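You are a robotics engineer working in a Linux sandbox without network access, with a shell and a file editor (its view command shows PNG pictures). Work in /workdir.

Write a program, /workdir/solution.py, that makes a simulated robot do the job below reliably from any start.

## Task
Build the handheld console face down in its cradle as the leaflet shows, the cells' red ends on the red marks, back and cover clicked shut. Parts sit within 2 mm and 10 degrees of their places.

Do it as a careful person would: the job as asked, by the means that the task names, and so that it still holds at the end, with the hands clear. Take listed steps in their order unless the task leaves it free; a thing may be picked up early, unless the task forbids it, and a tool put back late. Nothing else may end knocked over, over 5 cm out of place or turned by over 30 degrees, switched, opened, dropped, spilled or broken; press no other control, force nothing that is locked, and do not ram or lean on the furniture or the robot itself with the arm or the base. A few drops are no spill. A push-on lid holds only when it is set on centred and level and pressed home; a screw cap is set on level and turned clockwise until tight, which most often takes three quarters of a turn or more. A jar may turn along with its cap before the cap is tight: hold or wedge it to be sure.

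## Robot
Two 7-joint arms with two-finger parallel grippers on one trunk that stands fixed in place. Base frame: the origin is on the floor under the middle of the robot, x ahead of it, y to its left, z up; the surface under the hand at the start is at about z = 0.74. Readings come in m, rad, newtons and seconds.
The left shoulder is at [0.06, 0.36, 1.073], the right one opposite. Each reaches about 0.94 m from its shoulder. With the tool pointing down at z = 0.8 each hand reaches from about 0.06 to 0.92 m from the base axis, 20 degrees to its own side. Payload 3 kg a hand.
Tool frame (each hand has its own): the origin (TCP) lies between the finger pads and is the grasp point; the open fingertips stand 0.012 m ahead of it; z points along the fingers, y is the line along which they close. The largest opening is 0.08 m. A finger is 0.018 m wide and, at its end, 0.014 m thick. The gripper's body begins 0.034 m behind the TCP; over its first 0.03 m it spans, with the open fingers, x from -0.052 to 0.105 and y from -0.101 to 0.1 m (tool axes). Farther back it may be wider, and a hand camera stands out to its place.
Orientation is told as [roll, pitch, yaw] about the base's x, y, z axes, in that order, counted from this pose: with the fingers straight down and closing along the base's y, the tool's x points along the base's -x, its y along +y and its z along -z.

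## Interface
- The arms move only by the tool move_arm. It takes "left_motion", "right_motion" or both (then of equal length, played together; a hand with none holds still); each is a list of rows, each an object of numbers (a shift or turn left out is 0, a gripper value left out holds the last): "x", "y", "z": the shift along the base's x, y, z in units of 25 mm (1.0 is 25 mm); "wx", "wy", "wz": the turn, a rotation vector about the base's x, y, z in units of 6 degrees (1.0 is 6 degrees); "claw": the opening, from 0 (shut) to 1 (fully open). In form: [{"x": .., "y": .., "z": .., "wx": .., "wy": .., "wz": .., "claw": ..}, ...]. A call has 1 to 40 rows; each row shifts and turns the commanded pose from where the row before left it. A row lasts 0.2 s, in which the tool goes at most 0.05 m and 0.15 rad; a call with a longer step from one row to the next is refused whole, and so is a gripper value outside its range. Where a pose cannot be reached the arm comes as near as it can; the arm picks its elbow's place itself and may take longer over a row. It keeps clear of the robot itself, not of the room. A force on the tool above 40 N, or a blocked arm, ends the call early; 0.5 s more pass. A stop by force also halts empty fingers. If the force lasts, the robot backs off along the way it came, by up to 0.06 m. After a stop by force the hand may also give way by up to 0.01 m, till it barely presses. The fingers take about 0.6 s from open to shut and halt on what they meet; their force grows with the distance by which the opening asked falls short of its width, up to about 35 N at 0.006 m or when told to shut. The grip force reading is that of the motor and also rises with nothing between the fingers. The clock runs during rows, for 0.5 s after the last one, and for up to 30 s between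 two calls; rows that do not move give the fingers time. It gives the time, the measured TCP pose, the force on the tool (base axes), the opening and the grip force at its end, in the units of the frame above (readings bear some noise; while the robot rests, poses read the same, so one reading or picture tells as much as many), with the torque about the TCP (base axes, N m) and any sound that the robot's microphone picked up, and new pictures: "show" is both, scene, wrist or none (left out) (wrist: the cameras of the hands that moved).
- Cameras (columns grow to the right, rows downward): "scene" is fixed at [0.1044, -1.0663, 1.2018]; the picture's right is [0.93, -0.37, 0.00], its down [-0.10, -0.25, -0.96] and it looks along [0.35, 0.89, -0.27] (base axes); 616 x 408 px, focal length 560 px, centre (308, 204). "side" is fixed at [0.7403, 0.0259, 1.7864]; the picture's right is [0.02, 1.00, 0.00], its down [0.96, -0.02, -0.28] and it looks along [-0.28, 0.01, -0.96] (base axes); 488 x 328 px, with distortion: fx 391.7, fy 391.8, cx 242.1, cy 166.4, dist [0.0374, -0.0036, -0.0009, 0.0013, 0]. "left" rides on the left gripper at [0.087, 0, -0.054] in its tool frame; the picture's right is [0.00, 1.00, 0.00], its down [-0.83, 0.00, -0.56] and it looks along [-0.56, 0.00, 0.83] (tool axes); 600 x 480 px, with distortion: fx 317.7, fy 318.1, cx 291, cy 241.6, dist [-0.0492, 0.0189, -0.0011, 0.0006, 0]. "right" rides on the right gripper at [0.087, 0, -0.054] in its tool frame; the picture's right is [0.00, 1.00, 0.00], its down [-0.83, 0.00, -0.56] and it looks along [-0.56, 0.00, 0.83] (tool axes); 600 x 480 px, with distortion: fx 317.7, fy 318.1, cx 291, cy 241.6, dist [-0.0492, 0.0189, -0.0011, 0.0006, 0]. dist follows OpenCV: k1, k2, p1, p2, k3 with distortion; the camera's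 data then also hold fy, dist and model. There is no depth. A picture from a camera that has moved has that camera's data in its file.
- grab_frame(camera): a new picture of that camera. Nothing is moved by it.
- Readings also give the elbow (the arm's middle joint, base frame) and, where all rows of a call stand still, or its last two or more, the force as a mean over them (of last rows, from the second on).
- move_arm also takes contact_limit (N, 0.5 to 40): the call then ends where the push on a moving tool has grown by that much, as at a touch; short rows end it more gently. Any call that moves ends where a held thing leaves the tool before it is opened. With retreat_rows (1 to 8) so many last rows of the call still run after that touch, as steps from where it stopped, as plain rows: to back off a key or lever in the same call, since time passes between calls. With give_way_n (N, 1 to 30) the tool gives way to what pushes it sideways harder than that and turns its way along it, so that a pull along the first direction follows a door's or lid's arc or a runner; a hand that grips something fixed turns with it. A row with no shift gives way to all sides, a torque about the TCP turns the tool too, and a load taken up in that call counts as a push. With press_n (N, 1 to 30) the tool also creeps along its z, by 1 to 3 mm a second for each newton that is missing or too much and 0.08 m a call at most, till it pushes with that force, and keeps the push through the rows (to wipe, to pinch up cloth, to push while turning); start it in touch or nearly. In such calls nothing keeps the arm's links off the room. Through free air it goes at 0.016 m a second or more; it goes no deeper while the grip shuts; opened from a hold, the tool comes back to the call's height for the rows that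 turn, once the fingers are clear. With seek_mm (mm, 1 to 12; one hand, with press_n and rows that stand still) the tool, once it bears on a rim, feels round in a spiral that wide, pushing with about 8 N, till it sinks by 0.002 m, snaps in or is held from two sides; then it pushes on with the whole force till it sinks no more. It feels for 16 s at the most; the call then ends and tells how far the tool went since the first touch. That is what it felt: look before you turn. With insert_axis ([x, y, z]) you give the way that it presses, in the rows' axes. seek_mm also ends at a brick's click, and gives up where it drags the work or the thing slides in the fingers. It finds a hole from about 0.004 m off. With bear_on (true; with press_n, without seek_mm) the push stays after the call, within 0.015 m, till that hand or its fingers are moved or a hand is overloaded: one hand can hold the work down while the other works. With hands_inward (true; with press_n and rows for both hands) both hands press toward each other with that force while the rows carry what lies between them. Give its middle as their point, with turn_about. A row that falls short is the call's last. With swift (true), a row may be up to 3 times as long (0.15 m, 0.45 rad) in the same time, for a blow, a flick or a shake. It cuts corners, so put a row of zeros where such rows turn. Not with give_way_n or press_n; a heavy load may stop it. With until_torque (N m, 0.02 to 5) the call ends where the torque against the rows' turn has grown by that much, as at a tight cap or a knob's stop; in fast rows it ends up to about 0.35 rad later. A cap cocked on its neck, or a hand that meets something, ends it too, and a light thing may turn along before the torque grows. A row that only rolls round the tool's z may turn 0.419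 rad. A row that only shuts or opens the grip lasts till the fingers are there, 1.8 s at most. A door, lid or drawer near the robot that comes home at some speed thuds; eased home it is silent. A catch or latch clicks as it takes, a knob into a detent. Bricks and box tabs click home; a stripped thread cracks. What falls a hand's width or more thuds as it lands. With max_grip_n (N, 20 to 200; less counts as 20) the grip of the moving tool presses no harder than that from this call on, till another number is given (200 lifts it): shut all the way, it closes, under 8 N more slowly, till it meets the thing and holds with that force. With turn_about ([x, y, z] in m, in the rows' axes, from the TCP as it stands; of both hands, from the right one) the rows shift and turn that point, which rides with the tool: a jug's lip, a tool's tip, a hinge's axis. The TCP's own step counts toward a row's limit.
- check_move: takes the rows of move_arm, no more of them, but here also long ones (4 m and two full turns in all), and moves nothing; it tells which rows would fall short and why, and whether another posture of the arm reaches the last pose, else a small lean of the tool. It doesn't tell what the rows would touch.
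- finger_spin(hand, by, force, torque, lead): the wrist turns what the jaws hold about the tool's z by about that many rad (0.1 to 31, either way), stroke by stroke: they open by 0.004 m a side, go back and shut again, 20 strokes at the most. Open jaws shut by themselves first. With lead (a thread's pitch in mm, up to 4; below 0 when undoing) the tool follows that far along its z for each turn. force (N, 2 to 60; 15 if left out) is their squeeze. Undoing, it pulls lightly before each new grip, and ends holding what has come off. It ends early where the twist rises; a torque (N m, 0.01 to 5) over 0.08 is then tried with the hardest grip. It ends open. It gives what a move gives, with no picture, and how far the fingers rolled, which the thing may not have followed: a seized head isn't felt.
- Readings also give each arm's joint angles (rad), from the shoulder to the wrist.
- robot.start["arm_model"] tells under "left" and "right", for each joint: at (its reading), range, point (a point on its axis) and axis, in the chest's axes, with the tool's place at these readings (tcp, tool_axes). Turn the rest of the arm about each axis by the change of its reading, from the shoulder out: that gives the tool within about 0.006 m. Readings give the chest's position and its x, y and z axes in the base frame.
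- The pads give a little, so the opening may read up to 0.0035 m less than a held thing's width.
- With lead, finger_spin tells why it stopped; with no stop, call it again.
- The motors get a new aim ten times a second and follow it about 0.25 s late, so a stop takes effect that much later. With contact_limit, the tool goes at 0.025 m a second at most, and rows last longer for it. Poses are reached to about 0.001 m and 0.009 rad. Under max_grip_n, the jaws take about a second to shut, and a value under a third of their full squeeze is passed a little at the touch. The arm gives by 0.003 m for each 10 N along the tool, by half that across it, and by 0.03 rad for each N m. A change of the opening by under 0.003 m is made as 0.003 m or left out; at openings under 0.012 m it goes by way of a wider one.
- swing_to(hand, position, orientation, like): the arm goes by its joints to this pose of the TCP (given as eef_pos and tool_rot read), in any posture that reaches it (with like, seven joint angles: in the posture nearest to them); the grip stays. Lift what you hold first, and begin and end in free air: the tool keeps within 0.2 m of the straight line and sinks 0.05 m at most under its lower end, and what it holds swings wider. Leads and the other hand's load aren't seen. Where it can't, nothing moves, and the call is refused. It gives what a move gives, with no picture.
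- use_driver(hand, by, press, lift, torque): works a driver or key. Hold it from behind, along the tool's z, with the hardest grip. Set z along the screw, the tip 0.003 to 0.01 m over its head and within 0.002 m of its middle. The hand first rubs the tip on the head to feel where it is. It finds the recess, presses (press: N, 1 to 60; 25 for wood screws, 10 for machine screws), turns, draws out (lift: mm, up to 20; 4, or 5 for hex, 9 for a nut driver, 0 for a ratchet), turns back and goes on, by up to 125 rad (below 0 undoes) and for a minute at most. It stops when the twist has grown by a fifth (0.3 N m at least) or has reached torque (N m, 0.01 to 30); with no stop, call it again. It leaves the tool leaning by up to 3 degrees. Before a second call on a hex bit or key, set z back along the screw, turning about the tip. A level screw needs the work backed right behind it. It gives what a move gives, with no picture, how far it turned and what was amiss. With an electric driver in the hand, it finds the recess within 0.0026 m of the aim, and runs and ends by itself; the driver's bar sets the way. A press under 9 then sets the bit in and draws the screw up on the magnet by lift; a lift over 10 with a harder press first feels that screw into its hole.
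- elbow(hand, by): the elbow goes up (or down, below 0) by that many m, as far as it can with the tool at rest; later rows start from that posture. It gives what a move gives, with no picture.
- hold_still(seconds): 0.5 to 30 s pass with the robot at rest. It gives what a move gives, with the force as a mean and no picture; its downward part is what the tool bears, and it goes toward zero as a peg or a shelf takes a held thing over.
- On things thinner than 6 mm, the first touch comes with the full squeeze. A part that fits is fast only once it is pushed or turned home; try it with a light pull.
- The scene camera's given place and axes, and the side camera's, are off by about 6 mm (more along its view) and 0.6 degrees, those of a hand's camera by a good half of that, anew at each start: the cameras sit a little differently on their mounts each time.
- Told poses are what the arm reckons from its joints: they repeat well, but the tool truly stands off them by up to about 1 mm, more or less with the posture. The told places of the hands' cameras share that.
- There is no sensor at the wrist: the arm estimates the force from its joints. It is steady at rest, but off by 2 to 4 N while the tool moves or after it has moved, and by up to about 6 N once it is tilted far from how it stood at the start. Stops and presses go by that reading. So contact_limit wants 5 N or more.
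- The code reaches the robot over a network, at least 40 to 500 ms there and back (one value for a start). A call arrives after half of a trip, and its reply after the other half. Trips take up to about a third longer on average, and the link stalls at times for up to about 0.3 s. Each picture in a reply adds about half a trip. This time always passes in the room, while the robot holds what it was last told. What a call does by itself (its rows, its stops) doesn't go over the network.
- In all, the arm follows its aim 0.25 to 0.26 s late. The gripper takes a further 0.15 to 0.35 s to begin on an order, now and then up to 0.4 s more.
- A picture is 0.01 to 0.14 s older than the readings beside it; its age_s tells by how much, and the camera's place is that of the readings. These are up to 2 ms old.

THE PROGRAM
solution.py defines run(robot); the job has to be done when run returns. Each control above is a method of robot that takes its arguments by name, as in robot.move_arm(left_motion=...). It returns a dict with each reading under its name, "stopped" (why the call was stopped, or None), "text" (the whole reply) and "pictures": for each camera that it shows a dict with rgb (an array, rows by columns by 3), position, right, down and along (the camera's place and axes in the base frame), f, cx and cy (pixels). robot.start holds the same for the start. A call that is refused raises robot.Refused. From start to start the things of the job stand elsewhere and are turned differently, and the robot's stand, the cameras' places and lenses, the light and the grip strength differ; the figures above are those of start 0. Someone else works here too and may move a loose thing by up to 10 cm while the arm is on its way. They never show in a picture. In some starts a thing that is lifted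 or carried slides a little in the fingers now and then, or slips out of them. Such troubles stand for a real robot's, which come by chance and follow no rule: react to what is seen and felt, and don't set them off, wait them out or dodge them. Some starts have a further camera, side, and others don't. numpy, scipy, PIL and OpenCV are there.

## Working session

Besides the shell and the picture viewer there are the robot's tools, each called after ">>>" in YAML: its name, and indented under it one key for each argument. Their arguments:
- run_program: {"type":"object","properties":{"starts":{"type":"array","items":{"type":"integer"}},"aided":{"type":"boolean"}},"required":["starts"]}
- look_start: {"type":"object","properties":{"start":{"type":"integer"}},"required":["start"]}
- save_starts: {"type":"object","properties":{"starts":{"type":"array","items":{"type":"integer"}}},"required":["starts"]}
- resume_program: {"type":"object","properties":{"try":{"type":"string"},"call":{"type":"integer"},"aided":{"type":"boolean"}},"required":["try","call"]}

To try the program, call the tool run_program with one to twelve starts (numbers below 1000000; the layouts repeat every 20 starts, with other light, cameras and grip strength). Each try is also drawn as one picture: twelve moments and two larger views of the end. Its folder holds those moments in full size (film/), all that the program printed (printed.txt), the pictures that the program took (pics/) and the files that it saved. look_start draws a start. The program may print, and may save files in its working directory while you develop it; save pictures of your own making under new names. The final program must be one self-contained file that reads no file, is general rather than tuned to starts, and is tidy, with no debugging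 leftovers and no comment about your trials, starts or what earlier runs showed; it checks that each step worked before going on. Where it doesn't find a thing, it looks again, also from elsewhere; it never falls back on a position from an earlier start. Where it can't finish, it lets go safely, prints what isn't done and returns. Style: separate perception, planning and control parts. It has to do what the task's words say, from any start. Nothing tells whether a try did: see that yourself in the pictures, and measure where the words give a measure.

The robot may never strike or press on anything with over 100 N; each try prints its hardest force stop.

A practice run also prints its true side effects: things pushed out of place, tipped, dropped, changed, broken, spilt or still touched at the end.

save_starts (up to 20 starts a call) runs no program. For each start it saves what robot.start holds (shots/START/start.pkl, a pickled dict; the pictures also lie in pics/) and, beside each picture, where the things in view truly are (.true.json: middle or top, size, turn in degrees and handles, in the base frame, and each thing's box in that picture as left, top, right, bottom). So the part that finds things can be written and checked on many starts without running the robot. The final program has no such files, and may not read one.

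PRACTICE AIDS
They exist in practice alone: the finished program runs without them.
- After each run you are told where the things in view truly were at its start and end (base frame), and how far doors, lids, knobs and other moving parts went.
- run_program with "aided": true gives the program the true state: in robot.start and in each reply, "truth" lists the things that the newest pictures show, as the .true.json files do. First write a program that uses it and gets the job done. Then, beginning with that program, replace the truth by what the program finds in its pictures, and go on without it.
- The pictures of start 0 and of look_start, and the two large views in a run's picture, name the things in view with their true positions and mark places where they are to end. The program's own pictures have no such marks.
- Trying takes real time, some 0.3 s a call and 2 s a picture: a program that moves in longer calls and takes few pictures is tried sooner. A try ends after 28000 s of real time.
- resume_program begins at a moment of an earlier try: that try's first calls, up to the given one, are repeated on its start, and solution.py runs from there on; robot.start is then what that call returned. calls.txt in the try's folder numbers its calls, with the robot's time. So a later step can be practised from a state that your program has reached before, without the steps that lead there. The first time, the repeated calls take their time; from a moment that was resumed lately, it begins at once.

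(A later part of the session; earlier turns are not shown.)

View /workdir/view/st8.png

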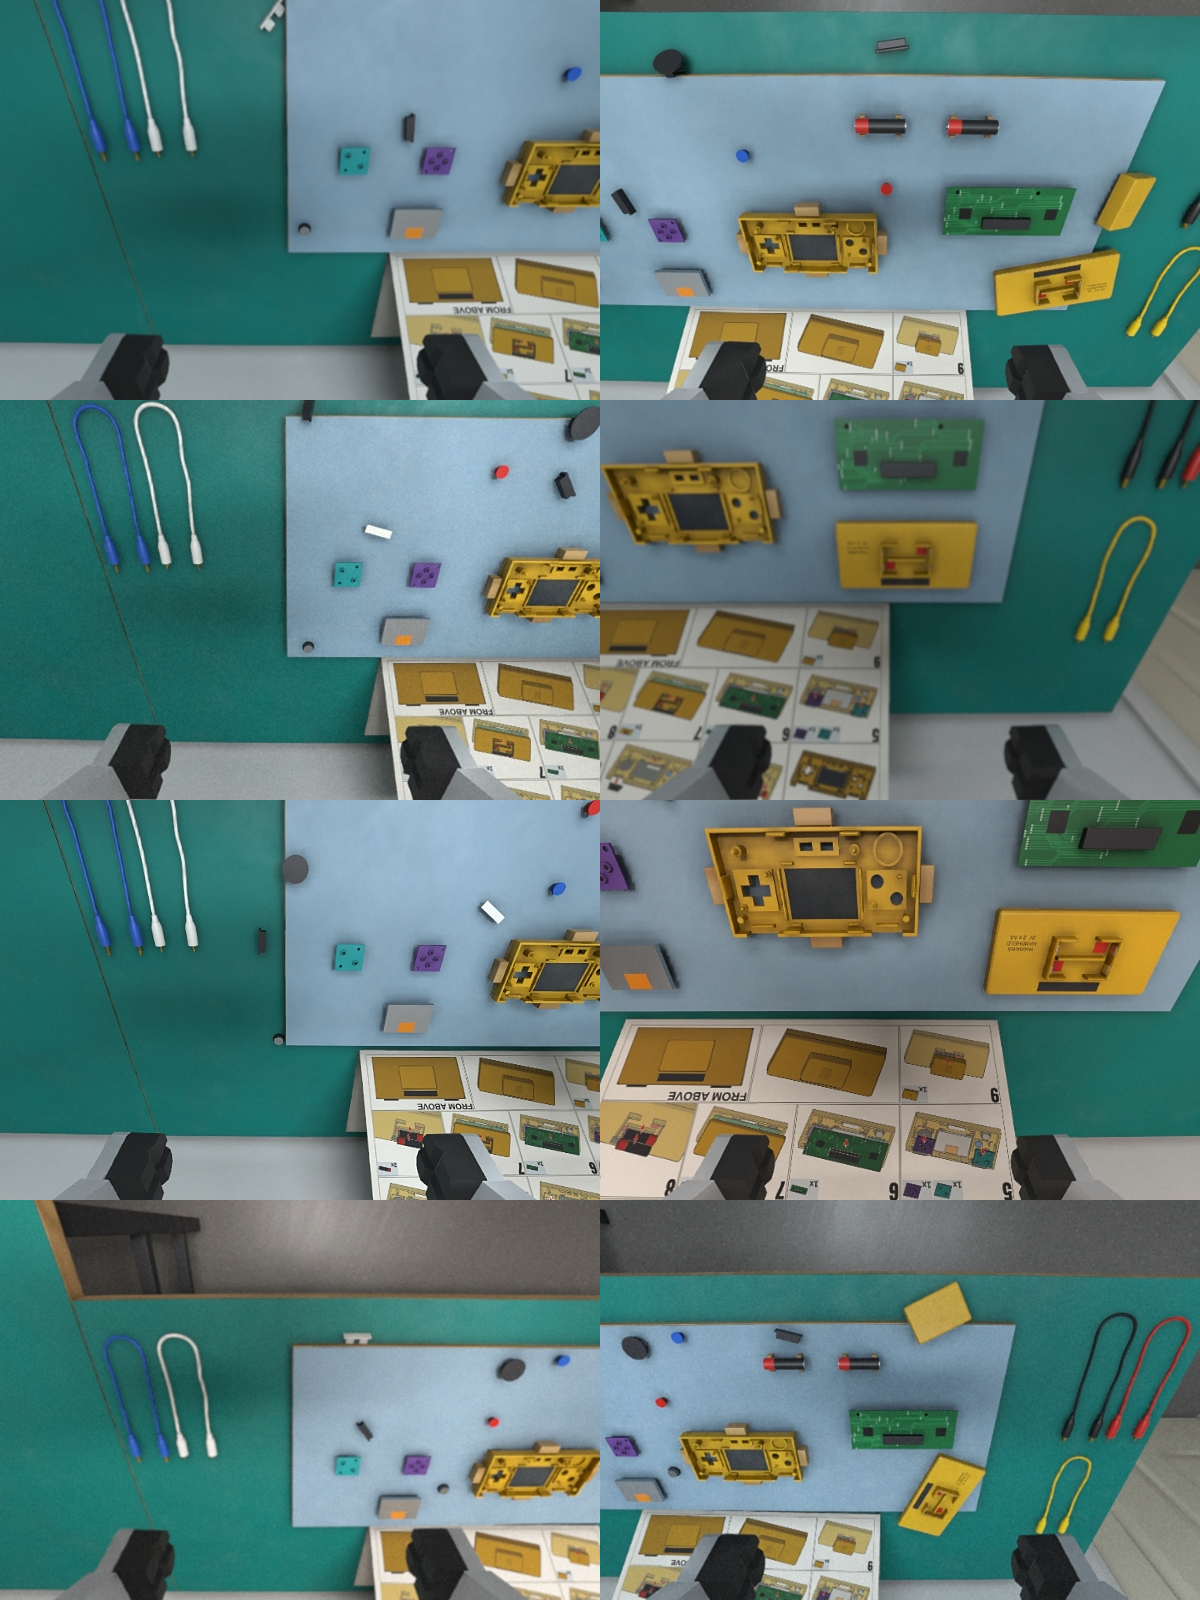

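```bash
cd /workdir; cat > solution.py <<'E'
import numpy as np, pickle
from scipy.spatial.transform import Rotation as Rot
R0=np.diag([-1.,1,-1])
def pose(r,h): return np.array(r[h+'_eef_pos']), Rot.from_euler('xyz',r[h+'_tool_rot']).as_matrix()@R0
def run(robot):
    st={'r':robot.start}
    def go(h,p,R,claw=None,show='wrist',**k):
        p0,Rc=pose(st['r'],h)
        d=np.array(p)-p0; w=Rot.from_matrix(R@Rc.T).as_rotvec()
        n=int(max(np.linalg.norm(d)/0.03,np.linalg.norm(w)/0.12))+1
        row=dict(zip('xyz',d/n/0.025)); row.update(zip(('wx','wy','wz'),np.degrees(w)/n/6))
        row={a:float(b) for a,b in row.items()}
        if claw is not None: row['claw']=claw
        st['r']=robot.move_arm(**{h+'_motion':[row]*n+[{}]*2},show=show,**k)
        print(st['r']['text'])
        return st['r']
    def camat(h,c,pitch,yaw=0):
        R=Rot.from_euler('xyz',[0,np.radians(pitch),np.radians(yaw)]).as_matrix()@R0
        return go(h,np.array(c)-R@np.array([0.087,0,-0.054]),R)
    go('right',[0.5,-0.35,1.0],R0,show='none')
    camat('left',[0.55,0.07,1.05],-25)
    camat('left',[0.62,0.0,1.05],-25)
    camat('left',[0.62,0.14,1.05],-25)
    camat('left',[0.60,0.0,0.96],-25)
    camat('left',[0.60,0.14,0.96],-25)
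    camat('left',[0.56,0.09,0.89],0)
    camat('left',[0.62,0.09,0.92],25)
    camat('left',[0.55,0.32,0.89],0)
    camat('left',[0.63,0.32,0.89],0)
    camat('left',[0.55,0.4,1.05],0)
E
```

```text
(no output)
```

>>> run_program:
  starts: [0]
  aided: true

```text
start 0: the program ran to its end; ended at 24 s after 11 calls; force stops 0; side effects: none; picture: runs/002_start0/film.png
truly, at the start (base frame, m): cross key middle [0.542, 0.172, 0.759], turned 98.0 degrees; round key middle [0.536, 0.009, 0.759], turned 164.0 degrees; round key middle [0.586, -0.245, 0.759], turned -174.0 degrees; start key strip middle [0.465, -0.06, 0.759], turned 94.0 degrees; shoulder key middle [0.534, -0.268, 0.759], turned -109.0 degrees; shoulder key middle [0.616, -0.292, 0.745], turned -167.0 degrees; rubber pad middle [0.622, -0.089, 0.764], turned -90.0 degrees; rubber pad middle [0.622, -0.189, 0.764], turned -90.0 degrees; screen module middle [0.707, -0.099, 0.764], turned -90.0 degrees; loudspeaker middle [0.715, -0.25, 0.758], turned -80.0 degrees; circuit board middle [0.592, 0.321, 0.767], turned -90.0 degrees; back shell middle [0.697, 0.321, 0.765], turned -90.0 degrees; penlight cell middle [0.496, 0.266, 0.766], turned -90.0 degrees; penlight cell middle [0.496, 0.176, 0.766], turned -90.0 degrees; cell cover middle [0.485, 0.432, 0.763], turned 68.0 degrees; front shell middle [0.637, 0.091, 0.77], turned -90.0 degrees
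truly, at the end (base frame, m): cross key middle [0.542, 0.172, 0.759], turned 98.0 degrees; round key middle [0.536, 0.009, 0.759], turned 164.0 degrees; round key middle [0.586, -0.245, 0.759], turned -174.0 degrees; start key strip middle [0.465, -0.06, 0.759], turned 94.0 degrees; shoulder key middle [0.534, -0.268, 0.759], turned -109.0 degrees; shoulder key middle [0.616, -0.292, 0.745], turned -167.0 degrees; rubber pad middle [0.622, -0.089, 0.764], turned -90.0 degrees; rubber pad middle [0.622, -0.189, 0.764], turned -90.0 degrees; screen module middle [0.707, -0.099, 0.764], turned -90.0 degrees; loudspeaker middle [0.715, -0.25, 0.758], turned -80.0 degrees; circuit board middle [0.592, 0.321, 0.767], turned -90.0 degrees; back shell middle [0.697, 0.321, 0.765], turned -90.0 degrees; penlight cell middle [0.496, 0.266, 0.766], turned -90.0 degrees; penlight cell middle [0.496, 0.176, 0.766], turned -90.0 degrees; cell cover middle [0.485, 0.432, 0.763], turned 68.0 degrees; patch lead middle [0.505, -0.406, 0.743]
5, -0.4]
left_mean force: [-0.35, 0.96, -0.06]
left_wrist_torque: [0.0, -0.04, -0.16]
left_gripper_width: 0.0801
left_gripper_force: 0.0
left_joint angles: [-0.171, 0.464, 0.234, 2.115, -0.192, 0.579, 0.199]
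left_elbow: [0.2729, 0.3772, 1.32]
right_eef_pos: [0.5, -0.3499, 1.0001]
right_tool_rot: [0.0, -0.002, 0.003]
right_force: [-2.6, -0.4, -1.0]
right_mean force: [-2.72, -0.13, -1.08]
right_wrist_torque: [-0.01, -0.04, 0.05]
right_gripper_width: 0.0801
right_gripper_force: 0.1
right_joint angles: [0.166, -0.229, -0.143, 2.52, -0.044, 0.846, 0.052]
right_elbow: [0.0699, -0.3701, 1.3989]
left joints allow a turn about the tool's z of: [4.363, -2.618]
chest position: [-0.0, 0.0001, 1.0731]
chest axes: [[1.0, 0.0001, 0.0], [-0.0001, 1.0, -0.0001], [0.0, 0.0001, 1.0]]
t: 21.8
left_eef_pos: [0.7167, 0.3193, 0.8352]
left_tool_rot: [0.0, -0.002, 0.0]
left_force: [-0.7, -1.1, 0.3]
left_mean force: [-0.32, -0.86, 0.39]
left_wrist_torque: [0.18, -0.03, 0.01]
left_gripper_width: 0.0801
left_gripper_force: 0.1
left_joint angles: [-0.159, 0.658, 0.241, 1.78, -0.222, 0.73, 0.199]
left_elbow: [0.3159, 0.3809, 1.2741]
right_eef_pos: [0.5001, -0.3501, 1.0001]
right_tool_rot: [0.0, -0.002, 0.003]
right_force: [-1.1, -1.0, 0.5]
right_mean force: [-1.29, -0.85, 0.41]
right_wrist_torque: [-0.03, -0.01, 0.0]
right_gripper_width: 0.0801
right_gripper_force: 0.0
right_joint angles: [0.166, -0.229, -0.143, 2.52, -0.044, 0.846, 0.052]
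right_elbow: [0.0699, -0.3701, 1.3989]
left joints allow a turn about the tool's z of: [4.189, -2.443]
chest position: [-0.0, 0.0, 1.0731]
chest axes: [[1.0, 0.0, 0.0], [0.0, 1.0, 0.0], [0.0, 0.0, 1.0]]
t: 24.4
left_eef_pos: [0.637, 0.3997, 0.9964]
left_tool_rot: [0.0, -0.002, 0.0]
left_force: [-0.3, -0.2, 0.9]
left_mean force: [-0.79, -0.32, 1.0]
left_wrist_torque: [-0.05, 0.01, -0.16]
left_gripper_width: 0.0801
left_gripper_force: 0.1
left_joint angles: [-0.332, 0.176, 0.272, 2.053, -0.059, 0.918, -0.028]
left_elbow: [0.1932, 0.3829, 1.3699]
right_eef_pos: [0.5, -0.3499, 1.0001]
right_tool_rot: [0.0, -0.002, 0.003]
right_force: [-0.7, -1.3, 0.9]
right_mean force: [-0.34, -1.76, 0.8]
right_wrist_torque: [-0.09, -0.13, -0.1]
right_gripper_width: 0.0801
right_gripper_force: 0.0
right_joint angles: [0.166, -0.229, -0.143, 2.52, -0.044, 0.846, 0.052]
right_elbow: [0.0699, -0.3701, 1.3989]
left joints allow a turn about the tool's z of: [3.665, -2.094]
chest position: [-0.0001, 0.0, 1.0731]
chest axes: [[1.0, 0.0, 0.0], [0.0, 1.0, 0.0], [0.0, 0.0, 1.0]]
```

```bash
cd /workdir; ls -R runs/ | head -80; cat runs/002_start0/calls.txt | cut -c1-200; head -30 runs/002_start0/printed.txt
```

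```text
runs/:
002_start0

runs/002_start0:
calls.txt
film
film.png
pics
printed.txt
solution.py

runs/002_start0/film:
00_0s.png
01_0s.png
02_7s.png
03_7s.png
04_7s.png
05_13s.png
06_13s.png
07_20s.png
08_20s.png
09_20s.png
10_24s.png
11_24s.png

runs/002_start0/pics:
000_left.json
000_left.png
000_right.json
000_right.png
000_scene.json
000_scene.png
000_side.json
000_side.png
002_left.json
002_left.png
003_left.json
003_left.png
005_left.json
005_left.png
006_left.json
006_left.png
007_left.json
007_left.png
009_left.json
009_left.png
010_left.json
010_left.png
011_left.json
011_left.png
013_left.json
013_left.png
014_left.json
014_left.png
1 2.4 s move_arm
2 4.9 s move_arm
3 6.8 s move_arm
4 8.9 s move_arm
5 11.2 s move_arm
6 13.3 s move_arm
7 15.5 s move_arm
8 17.4 s move_arm
9 20.1 s move_arm
10 21.8 s move_arm
11 24.4 s move_arm
t: 2.4
left_eef_pos: [0.5433, 0.2395, 1.0929]
left_tool_rot: [0.0, 0.0, 0.0]
left_force: [-0.3, -0.5, -0.6]
left_mean force: [-0.3, -0.36, -0.43]
left_wrist_torque: [-0.02, -0.01, -0.01]
left_gripper_width: 0.0801
left_gripper_force: 0.1
left_joint angles: [0.14, -0.164, 0.099, 2.199, 0.017, 1.107, 0.23]
left_elbow: [0.088, 0.3478, 1.398]
right_eef_pos: [0.5, -0.35, 0.9999]
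right_tool_rot: [0.0, -0.002, 0.003]
right_force: [-2.0, 0.9, 0.0]
right_mean force: [-1.77, 0.85, 0.1]
right_wrist_torque: [-0.17, -0.23, -0.11]
right_gripper_width: 0.0801
right_gripper_force: 0.1
right_joint angles: [0.166, -0.227, -0.143, 2.52, -0.044, 0.846, 0.052]
right_elbow: [0.0699, -0.3701, 1.3989]
right joints allow a turn about the tool's z of: [2.094, -3.84]
chest position: [-0.0, 0.0, 1.0731]
chest axes: [[1.0, 0.0, 0.0], [0.0, 1.0, 0.0], [0.0, 0.0, 1.0]]
t: 4.9
left_eef_pos: [0.6519, 0.07, 1.0375]
left_tool_rot: [0.0, -0.433, -0.002]
left_force: [0.5, -0.5, 1.2]
left_mean force: [0.97, -0.97, 1.09]
left_wrist_torque: [-0.03, 0.17, -0.01]
left_gripper_width: 0.0801
left_gripper_force: 0.2
```

View /workdir/runs/002_start0/film.png

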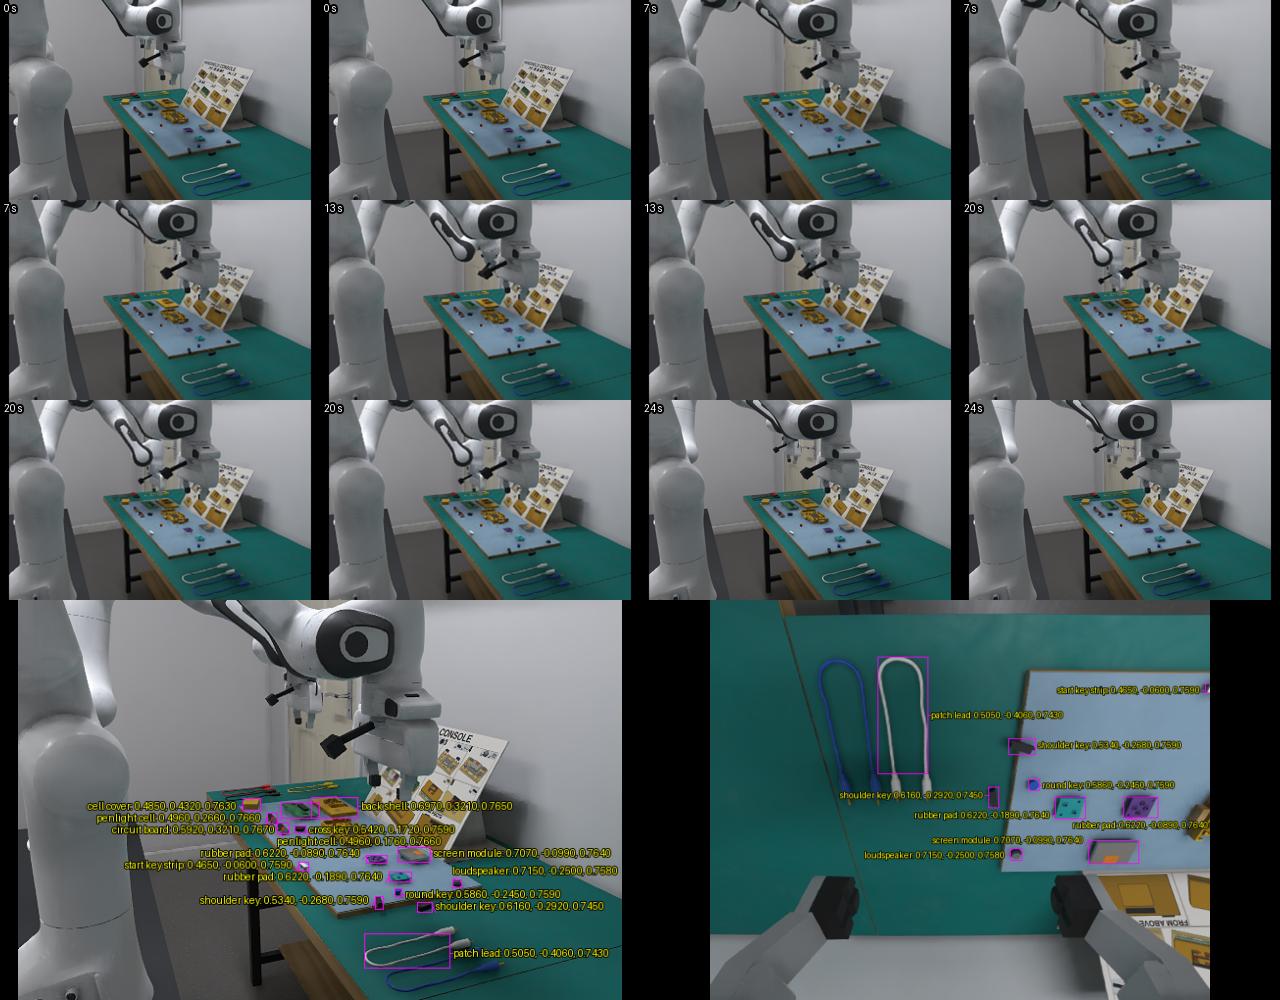

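```bash
cd /workdir; cat > tools/mont.py <<'E'
import sys,cv2,numpy as np
# mont.py out cols scale rot files...   file may have :x0,y0,x1,y1
out,cols,scale,rot=sys.argv[1],int(sys.argv[2]),float(sys.argv[3]),int(sys.argv[4])
ims=[]
for f in sys.argv[5:]:
    c=None
    if ':' in f: f,c=f.split(':'); c=[int(v) for v in c.split(',')]
    im=cv2.imread(f)
    if c: im=im[c[1]:c[3],c[0]:c[2]]
    if rot: im=im[::-1,::-1]
    im=cv2.resize(im,None,fx=scale,fy=scale,interpolation=cv2.INTER_CUBIC)
    cv2.putText(im,f.split('/')[-1][:-4],(3,12),0,0.4,(0,0,255),1)
    ims.append(im)
h=max(i.shape[0] for i in ims); w=max(i.shape[1] for i in ims)
rows=(len(ims)+cols-1)//cols
M=np.zeros((rows*h,cols*w,3),np.uint8)
for k,i in enumerate(ims): M[k//cols*h:k//cols*h+i.shape[0],k%cols*w:k%cols*w+i.shape[1]]=i
cv2.imwrite('/workdir/view/'+out+'.png',M)
E
P=runs/002_start0/pics; python3 tools/mont.py a 2 1.3 1 $P/003_left.png $P/005_left.png $P/006_left.png $P/007_left.png;  python3 tools/mont.py b 2 1.3 0 $P/009_left.png $P/010_left.png $P/011_left.png $P/013_left.png
```

```text
(no output)
```

View /workdir/view/a.png

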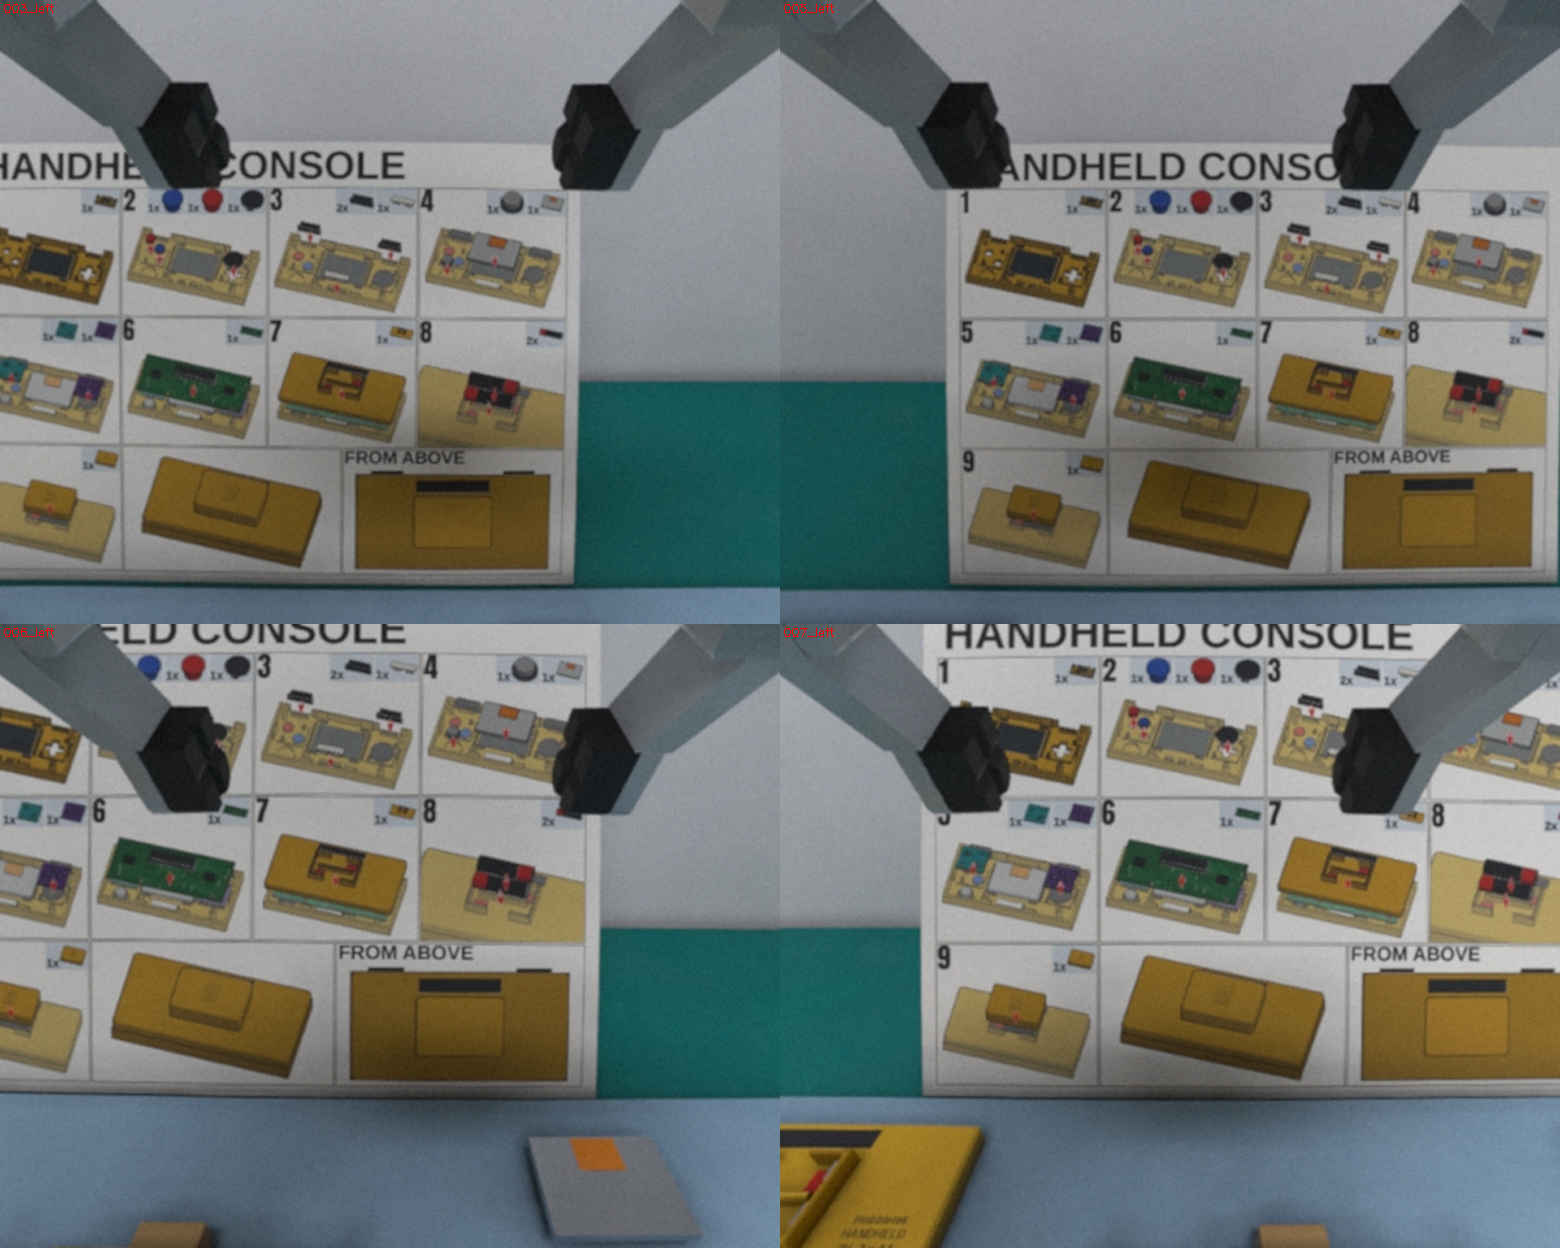

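View /workdir/view/b.png

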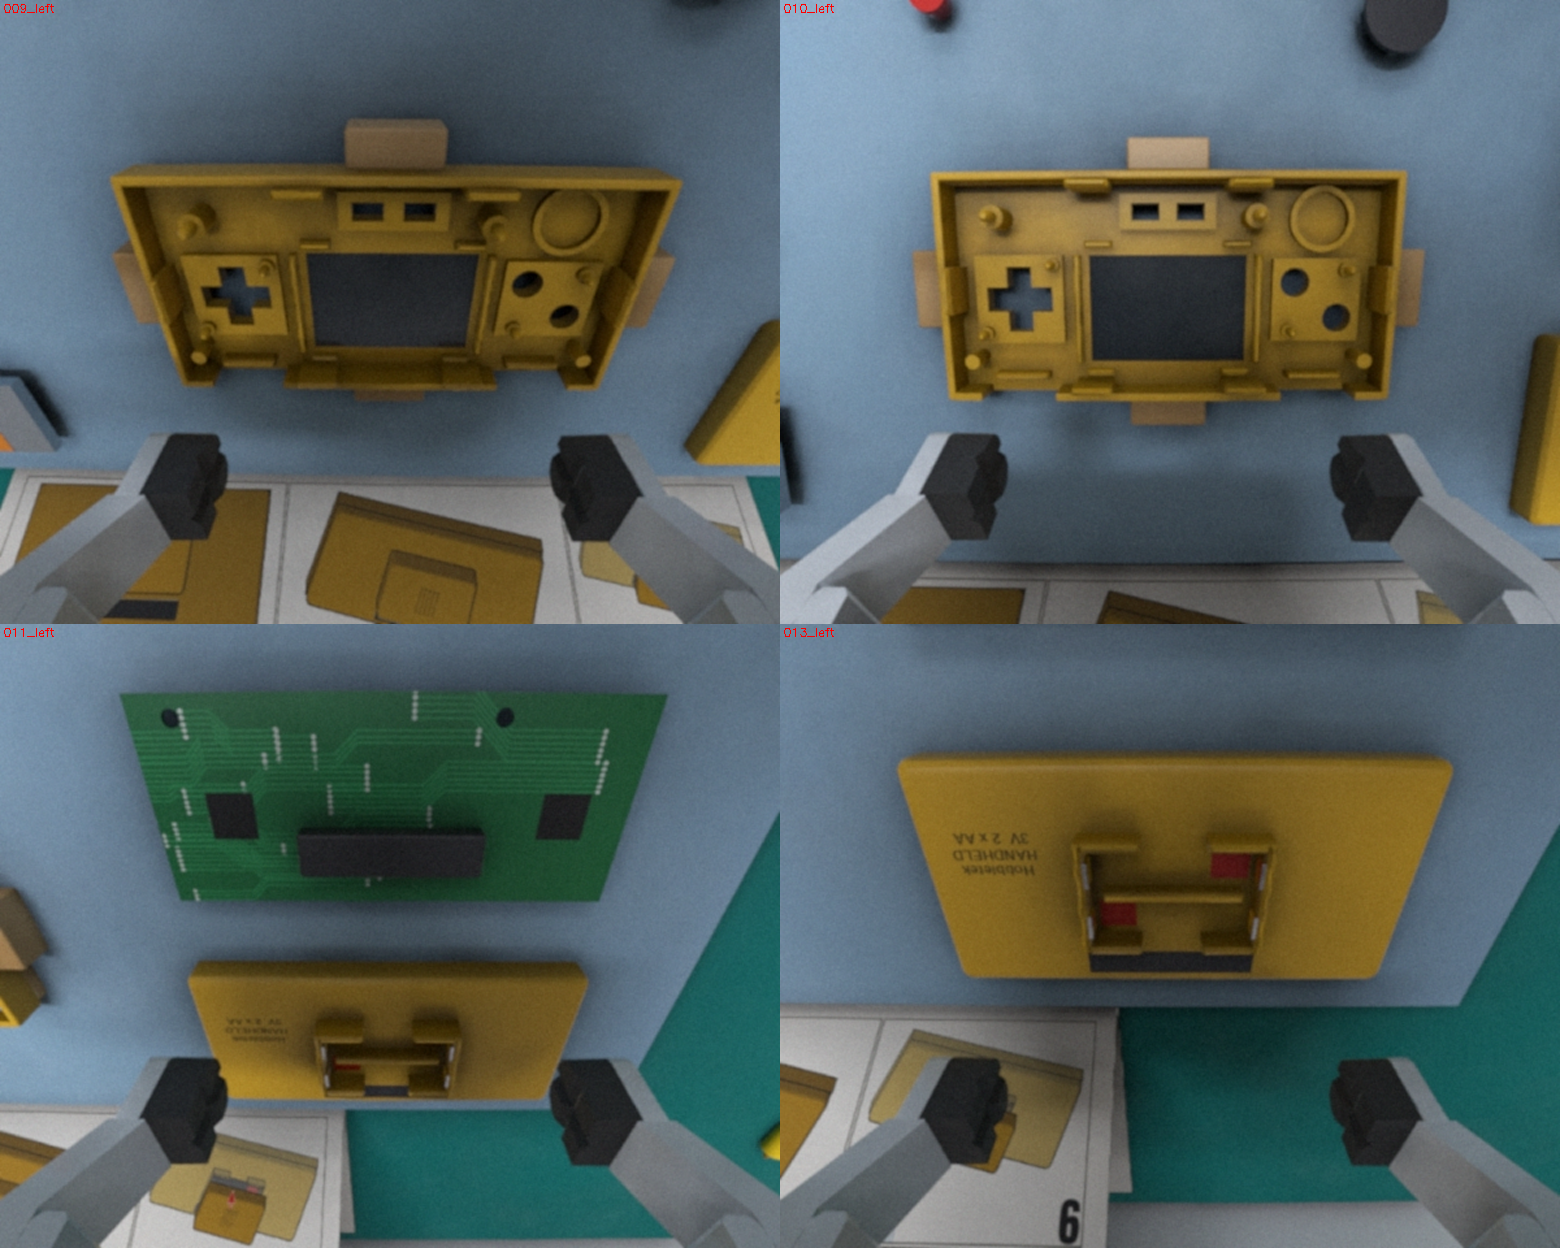

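```bash
cd /workdir; cat > tools/cam.py <<'E'
import json,cv2,numpy as np
class Cam:
    def __init__(s,path):
        j=json.load(open(path[:-4]+'.json')); s.j=j; s.path=path
        s.img=cv2.imread(path)
        s.c=np.array(j['position']); R=np.array([j['right'],j['down'],j['along']])
        u,_,v=np.linalg.svd(R); s.R=u@v
        s.K=np.array([[j['f'],0,j['cx']],[0,j.get('fy',j['f']),j['cy']],[0,0,1]]); s.d=np.array(j.get('dist',[0]*5),float)
    def proj(s,P):
        P=np.atleast_2d(P).astype(float)
        return cv2.projectPoints((P-s.c)@s.R.T,np.zeros(3),np.zeros(3),s.K,s.d)[0][:,0]
    def ray(s,uv):
        n=cv2.undistortPoints(np.atleast_2d(uv).astype(float)[:,None],s.K,s.d)[:,0]
        r=np.c_[n,np.ones(len(n))]@s.R
        return r/np.linalg.norm(r,axis=1)[:,None]
    def onz(s,uv,z):
        r=s.ray(uv); return s.c+r*((z-s.c[2])/r[:,2])[:,None]
def tri(obs):
    A=np.zeros((3,3));b=np.zeros(3)
    for c,uv in obs:
        r=c.ray(uv)[0]; M=np.eye(3)-np.outer(r,r); A+=M; b+=M@c.c
    return np.linalg.solve(A,b)
E
python3 - <<'E'
import sys; sys.path.insert(0,'tools')
from cam import *
P='runs/002_start0/pics/'
a,b=Cam(P+'003_left.png'),Cam(P+'005_left.png')
f=lambda x,y:(599-(x%780)/1.3,479-(y%624)/1.3)
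print(tri([(a,f(123,317)),(b,f(1107,318))]))
print(tri([(a,f(123,187)),(b,f(1107,190))]))
print(tri([(a,f(123,568)),(b,f(1107,573))]))
print(tri([(a,f(565,575)),(b,f(1548,572))]))
E
```

```text
[0.85685527 0.19016658 0.90196135]
[0.90043185 0.18988801 0.97814482]
[0.76809436 0.19145627 0.75218637]
[ 0.76669396 -0.11475043  0.74916073]
```

```bash
cd /workdir; cat > tools/ex_head.py <<'E'
import numpy as np, pickle
from scipy.spatial.transform import Rotation as Rot
R0=np.diag([-1.,1,-1])
CAM=np.array([0.087,0,-0.054]); AX=np.array([-0.5624,0,0.8269])
def pose(r,h): return np.array(r[h+'_eef_pos']), Rot.from_euler('xyz',r[h+'_tool_rot']).as_matrix()@R0
def RR(pitch=0,yaw=0,roll=0): return Rot.from_euler('xyz',np.radians([roll,pitch,yaw])).as_matrix()@R0
class X:
    def __init__(s,robot): s.robot=robot; s.r=robot.start
    def rep(s,h,tag=''):
        r=s.r
        print(tag,'t',r['t'],r[h+'_eef_pos'],r[h+'_tool_rot'],'F',r.get(h+'_mean force',r[h+'_force']),'w',r[h+'_gripper_width'],r[h+'_gripper_force'],r['stopped'],[l for l in r['text'].split('\n') if not any(l.startswith(p) for p in('left','right','chest','t:'))])
    def go(s,h,p,R,claw=None,show='none',step=0.03,rest=2,**k):
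        p0,Rc=pose(s.r,h)
        d=np.array(p)-p0; w=Rot.from_matrix(R@Rc.T).as_rotvec()
        n=int(max(np.linalg.norm(d)/step,np.linalg.norm(w)/0.12))+1
        row=dict(zip('xyz',d/n/0.025)); row.update(zip(('wx','wy','wz'),np.degrees(w)/n/6))
        row={a:float(b) for a,b in row.items()}
        if claw is not None: row['claw']=claw
        s.r=s.robot.move_arm(**{h+'_motion':[row]*n+[{}]*rest},show=show,**k)
        s.rep(h,str(np.round(p,4)))
        return s.r
    def grip(s,h,w,show='none',**k):
        s.r=s.robot.move_arm(**{h+'_motion':[{'claw':w/0.08},{},{},{}]},show=show,**k); s.rep(h,'grip %.4f'%w); return s.r
    def look(s,h,t,dist,R,**k):
        c=np.array(t)-dist*R@AX
        return s.go(h,c-R@CAM,R,show='wrist',**k)
    def truth(s,name):
        t=s.robot.start['truth']; t=t['things'] if isinstance(t,dict) else t
        return [x for x in t if x['name']==name]
E
cat tools/ex_head.py > solution.py; cat >> solution.py <<'E'
def run(robot):
    x=X(robot); sx,sy=0.587,0.091
    x.go('right',[0.5,-0.4,1.0],R0)
    x.go('left',[0.55,0.2,1.0],R0)
    for (px,pz) in((0.241,0.94),(0.197,0.864)):
        for y in (0.15,0.05,-0.05,-0.15)[::1 if pz>0.9 else -1]:
            x.look('left',[sx+px+0.008,sy+y,pz+0.014],0.12,RR(-26))
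    x.go('left',[0.55,0.2,0.95],R0)
    # shell views
    for y in(0.05,0,-0.05):
        x.look('left',[sx+0.01,sy+y,0.765],0.135,RR(34))
    for y in(-0.05,0,0.05):
        x.look('left',[sx+0.02,sy+y,0.765],0.115,RR(0))
    for y in(0.04,-0.04):
        x.look('left',[sx+0.01,sy+y,0.765],0.15,RR(-20))
    x.go('left',[sx,sy,0.85],RR(0,0))
    for y in(-0.05,0.05):
        x.look('left',[sx,sy+y,0.765],0.125,RR(0,-90))
    x.go('left',[sx,sy,0.87],RR(0,0))
    for y in(-0.05,0.05):
        x.look('left',[sx,sy+y,0.765],0.125,RR(0,90))
    x.go('left',[sx-0.06,sy,0.87],RR(0,90))
    x.go('left',[sx-0.06,sy,0.87],RR(0,150))
    for y in(-0.04,0.04):
        x.look('left',[sx-0.015,sy+y,0.765],0.125,RR(0,150))
    x.go('left',[sx-0.06,sy,0.9],RR(0,90))
    x.go('left',[sx-0.06,sy,0.9],RR(0,0))
E
```

```text
(no output)
```

>>> run_program:
  starts: [10]
  aided: true

```text
start 10: the program ran to its end; ended at 69 s after 31 calls; force stops 0; side effects: none; picture: runs/003_start10/film.png
truly, at the start (base frame, m): cross key middle [0.475, -0.257, 0.759], turned -127.0 degrees; round key middle [0.417, 0.038, 0.759], turned 170.0 degrees; round key middle [0.49, 0.038, 0.759], turned -70.0 degrees; start key strip middle [0.516, -0.028, 0.759], turned -124.0 degrees; shoulder key middle [0.558, -0.297, 0.745], turned -3.0 degrees; shoulder key middle [0.394, -0.064, 0.744], turned 89.0 degrees; rubber pad middle [0.572, -0.089, 0.764], turned -90.0 degrees; rubber pad middle [0.572, -0.189, 0.764], turned -90.0 degrees; screen module middle [0.657, -0.099, 0.764], turned -90.0 degrees; loudspeaker middle [0.707, -0.279, 0.744], turned -9.0 degrees; circuit board middle [0.542, 0.321, 0.767], turned -90.0 degrees; back shell middle [0.647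, 0.321, 0.765], turned -90.0 degrees; penlight cell middle [0.446, 0.266, 0.766], turned -90.0 degrees; penlight cell middle [0.446, 0.176, 0.766], turned -90.0 degrees; cell cover middle [0.438, 0.394, 0.763], turned 83.0 degrees; front shell middle [0.587, 0.091, 0.77], turned -90.0 degrees
truly, at the end (base frame, m): cross key middle [0.475, -0.257, 0.759], turned -127.0 degrees; round key middle [0.417, 0.038, 0.759], turned 170.0 degrees; round key middle [0.49, 0.038, 0.759], turned -70.0 degrees; start key strip middle [0.516, -0.028, 0.759], turned -124.0 degrees; shoulder key middle [0.558, -0.297, 0.745], turned -3.0 degrees; shoulder key middle [0.394, -0.064, 0.744], turned 89.0 degrees; rubber pad middle [0.572, -0.089, 0.764], turned -90.0 degrees; rubber pad middle [0.572, -0.189, 0.764], turned -90.0 degrees; screen module middle [0.657, -0.099, 0.764], turned -90.0 degrees; loudspeaker middle [0.707, -0.279, 0.744], turned -9.0 degrees; circuit board middle [0.542, 0.321, 0.767], turned -90.0 degrees; back shell middle [0.647, 0.321, 0.765], turned -90.0 degrees; penlight cell middle [0.446, 0.266, 0.766], turned -90.0 degrees; penlight cell middle [0.446, 0.176, 0.766], turned -90.0 degrees; cell cover middle [0.438, 0.394, 0.763], turned 83.0 degrees; front shell middle [0.587, 0.091, 0.77], turned -90.0 degrees
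 -0.002] F [-1.5, 0.69, -0.83] w 0.08 0.1 None []
[0.55 0.2  0.95] t 23.7 [0.5497, 0.1995, 0.9497] [0.0, 0.0, 0.002] F [1.68, 0.73, 0.05] w 0.08 0.1 None []
[0.6384 0.141  0.8066] t 26.0 [0.6381, 0.1417, 0.8059] [-0.002, 0.595, -0.002] F [0.2, -1.17, -0.28] w 0.08 0.1 None []
[0.6384 0.091  0.8066] t 27.5 [0.6386, 0.091, 0.8069] [-0.002, 0.595, -0.002] F [2.14, -1.26, 1.15] w 0.08 0.0 None []
[0.6384 0.041  0.8066] t 29.0 [0.6381, 0.0415, 0.8066] [-0.002, 0.595, -0.002] F [0.31, -1.44, 1.75] w 0.08 0.0 None []
[0.6293 0.041  0.8061] t 31.2 [0.6293, 0.0399, 0.8062] [0.002, -0.005, 0.003] F [-0.13, -0.57, 0.92] w 0.08 0.0 None []
[0.6293 0.091  0.8061] t 32.7 [0.6293, 0.0916, 0.8059] [0.002, -0.005, 0.003] F [0.75, 0.26, 0.01] w 0.08 0.1 None []
[0.6293 0.141  0.8061] t 34.3 [0.6294, 0.1414, 0.8063] [-0.002, 0.003, -0.005] F [-0.53, 0.87, 0.14] w 0.08 0.1 None []
[0.5755 0.131  0.8317] t 36.0 [0.5751, 0.1305, 0.8315] [-0.003, -0.347, 0.007] F [0.36, 0.24, 0.16] w 0.08 0.0 None []
[0.5755 0.051  0.8317] t 37.7 [0.5756, 0.0511, 0.8316] [0.003, -0.351, -0.004] F [-0.12, -1.25, -0.54] w 0.08 0.1 None []
[0.587 0.091 0.85 ] t 39.5 [0.5869, 0.091, 0.8502] [-0.002, -0.005, -0.003] F [0.69, -0.93, -0.01] w 0.08 0.1 None []
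[0.587  0.0243 0.8144] t 43.3 [0.5868, 0.0239, 0.8135] [-0.004, 0.003, -1.567] F [0.47, 1.21, 0.46] w 0.08 0.0 None []
[0.587  0.1243 0.8144] t 45.2 [0.5872, 0.1244, 0.8142] [0.002, 0.0, -1.571] F [-0.08, -1.25, 0.47] w 0.08 0.1 None []
[0.587 0.091 0.87 ] t 49.2 [0.587, 0.0904, 0.8705] [0.0, 0.002, 0.0] F [-0.28, -0.38, 0.87] w 0.08 0.0 None []
[0.587  0.0577 0.8144] t 53.0 [0.5867, 0.0585, 0.8144] [0.003, 0.0, 1.566] F [1.53, 0.17, 0.99] w 0.08 0.0 None []
[0.587  0.1577 0.8144] t 55.0 [0.5876, 0.1571, 0.8144] [0.003, -0.002, 1.575] F [0.96, 0.36, 0.65] w 0.08 0.0 None []
[0.527 0.091 0.87 ] t 57.0 [0.526, 0.0917, 0.8696] [-0.004, 0.004, 1.574] F [-1.74, -0.61, -0.36] w 0.08 0.0 None []
[0.527 0.091 0.87 ] t 60.1 [0.527, 0.0914, 0.87] [0.002, 0.002, 2.368] F [0.3, -0.3, 0.1] w 0.08 0.0 None []
[0.5575 0.0593 0.8144] t 61.7 [0.527, 0.0914, 0.87] [0.002, 0.002, 2.368] F [0.3, -0.4, 0.2] w 0.08 0.0 None []
[0.5575 0.1394 0.8144] t 62.6 [0.5271, 0.0914, 0.8689] [0.002, 0.002, 2.368] F [1.1, 0.4, 0.3] w 0.08 0.1 None []
[0.527 0.091 0.9  ] t 65.2 [0.5275, 0.0914, 0.9005] [-0.002, 0.002, 1.573] F [0.3, -0.35, 0.43] w 0.08 0.0 None []
[0.527 0.091 0.9  ] t 69.0 [0.5272, 0.0909, 0.9002] [-0.002, -0.007, -0.005] F [-1.34, -0.18, 0.13] w 0.08 0.0 None []
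```

```bash
cd /workdir; P=runs/003_start10/pics; ls $P | grep png | tr '\n' ' '; F=($(ls $P/*left.png)); python3 tools/mont.py a 4 0.9 1 $(for i in 1 2 3 4 8 7 6 5; do echo ${F[$i]}:110,30,510,380; done)
```

```text
000_left.png 000_right.png 000_scene.png 000_side.png 003_left.png 005_left.png 006_left.png 007_left.png 009_left.png 010_left.png 011_left.png 013_left.png 015_left.png 017_left.png 018_left.png 019_left.png 021_left.png 022_left.png 023_left.png 024_left.png 027_left.png 029_left.png 032_left.png 033_left.png 038_left.png 039_left.png 
```

View /workdir/view/a.png

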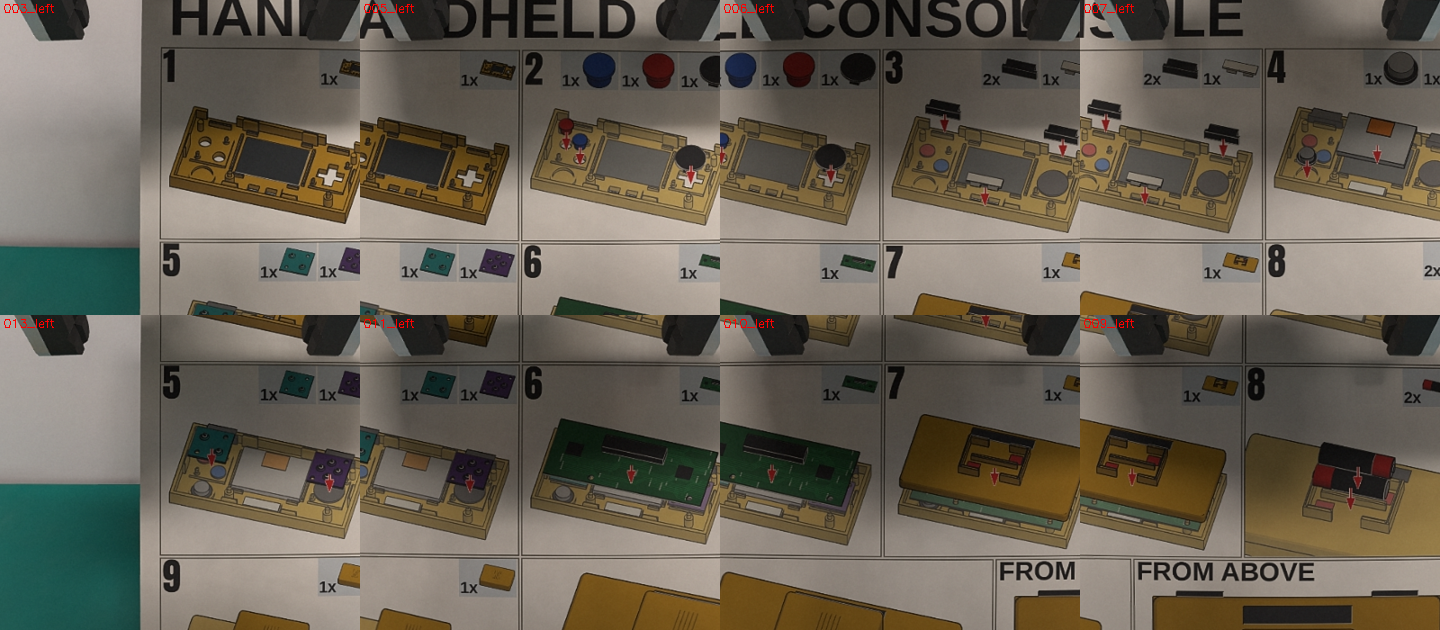

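```bash
cd /workdir; python3 - <<'E'
import cv2,numpy as np
P='runs/003_start10/pics/'
def g(f,x0,y0,x1,y1):
    im=cv2.imread(P+f)[::-1,::-1][y0:y1,x0:x1]
    im=cv2.resize(im,None,fx=3,fy=3,interpolation=cv2.INTER_CUBIC).astype(float)
    return np.clip(255*(im/170)**0.7,0,255).astype(np.uint8)
a=[g('005_left.png',265,150,505,370),g('006_left.png',265,150,505,370),g('007_left.png',285,150,525,370),g('013_left.png',265,150,505,370)]
cv2.imwrite('view/a.png',np.vstack([np.hstack(a[:2]),np.hstack(a[2:])]))
E
```

```text
(no output)
```

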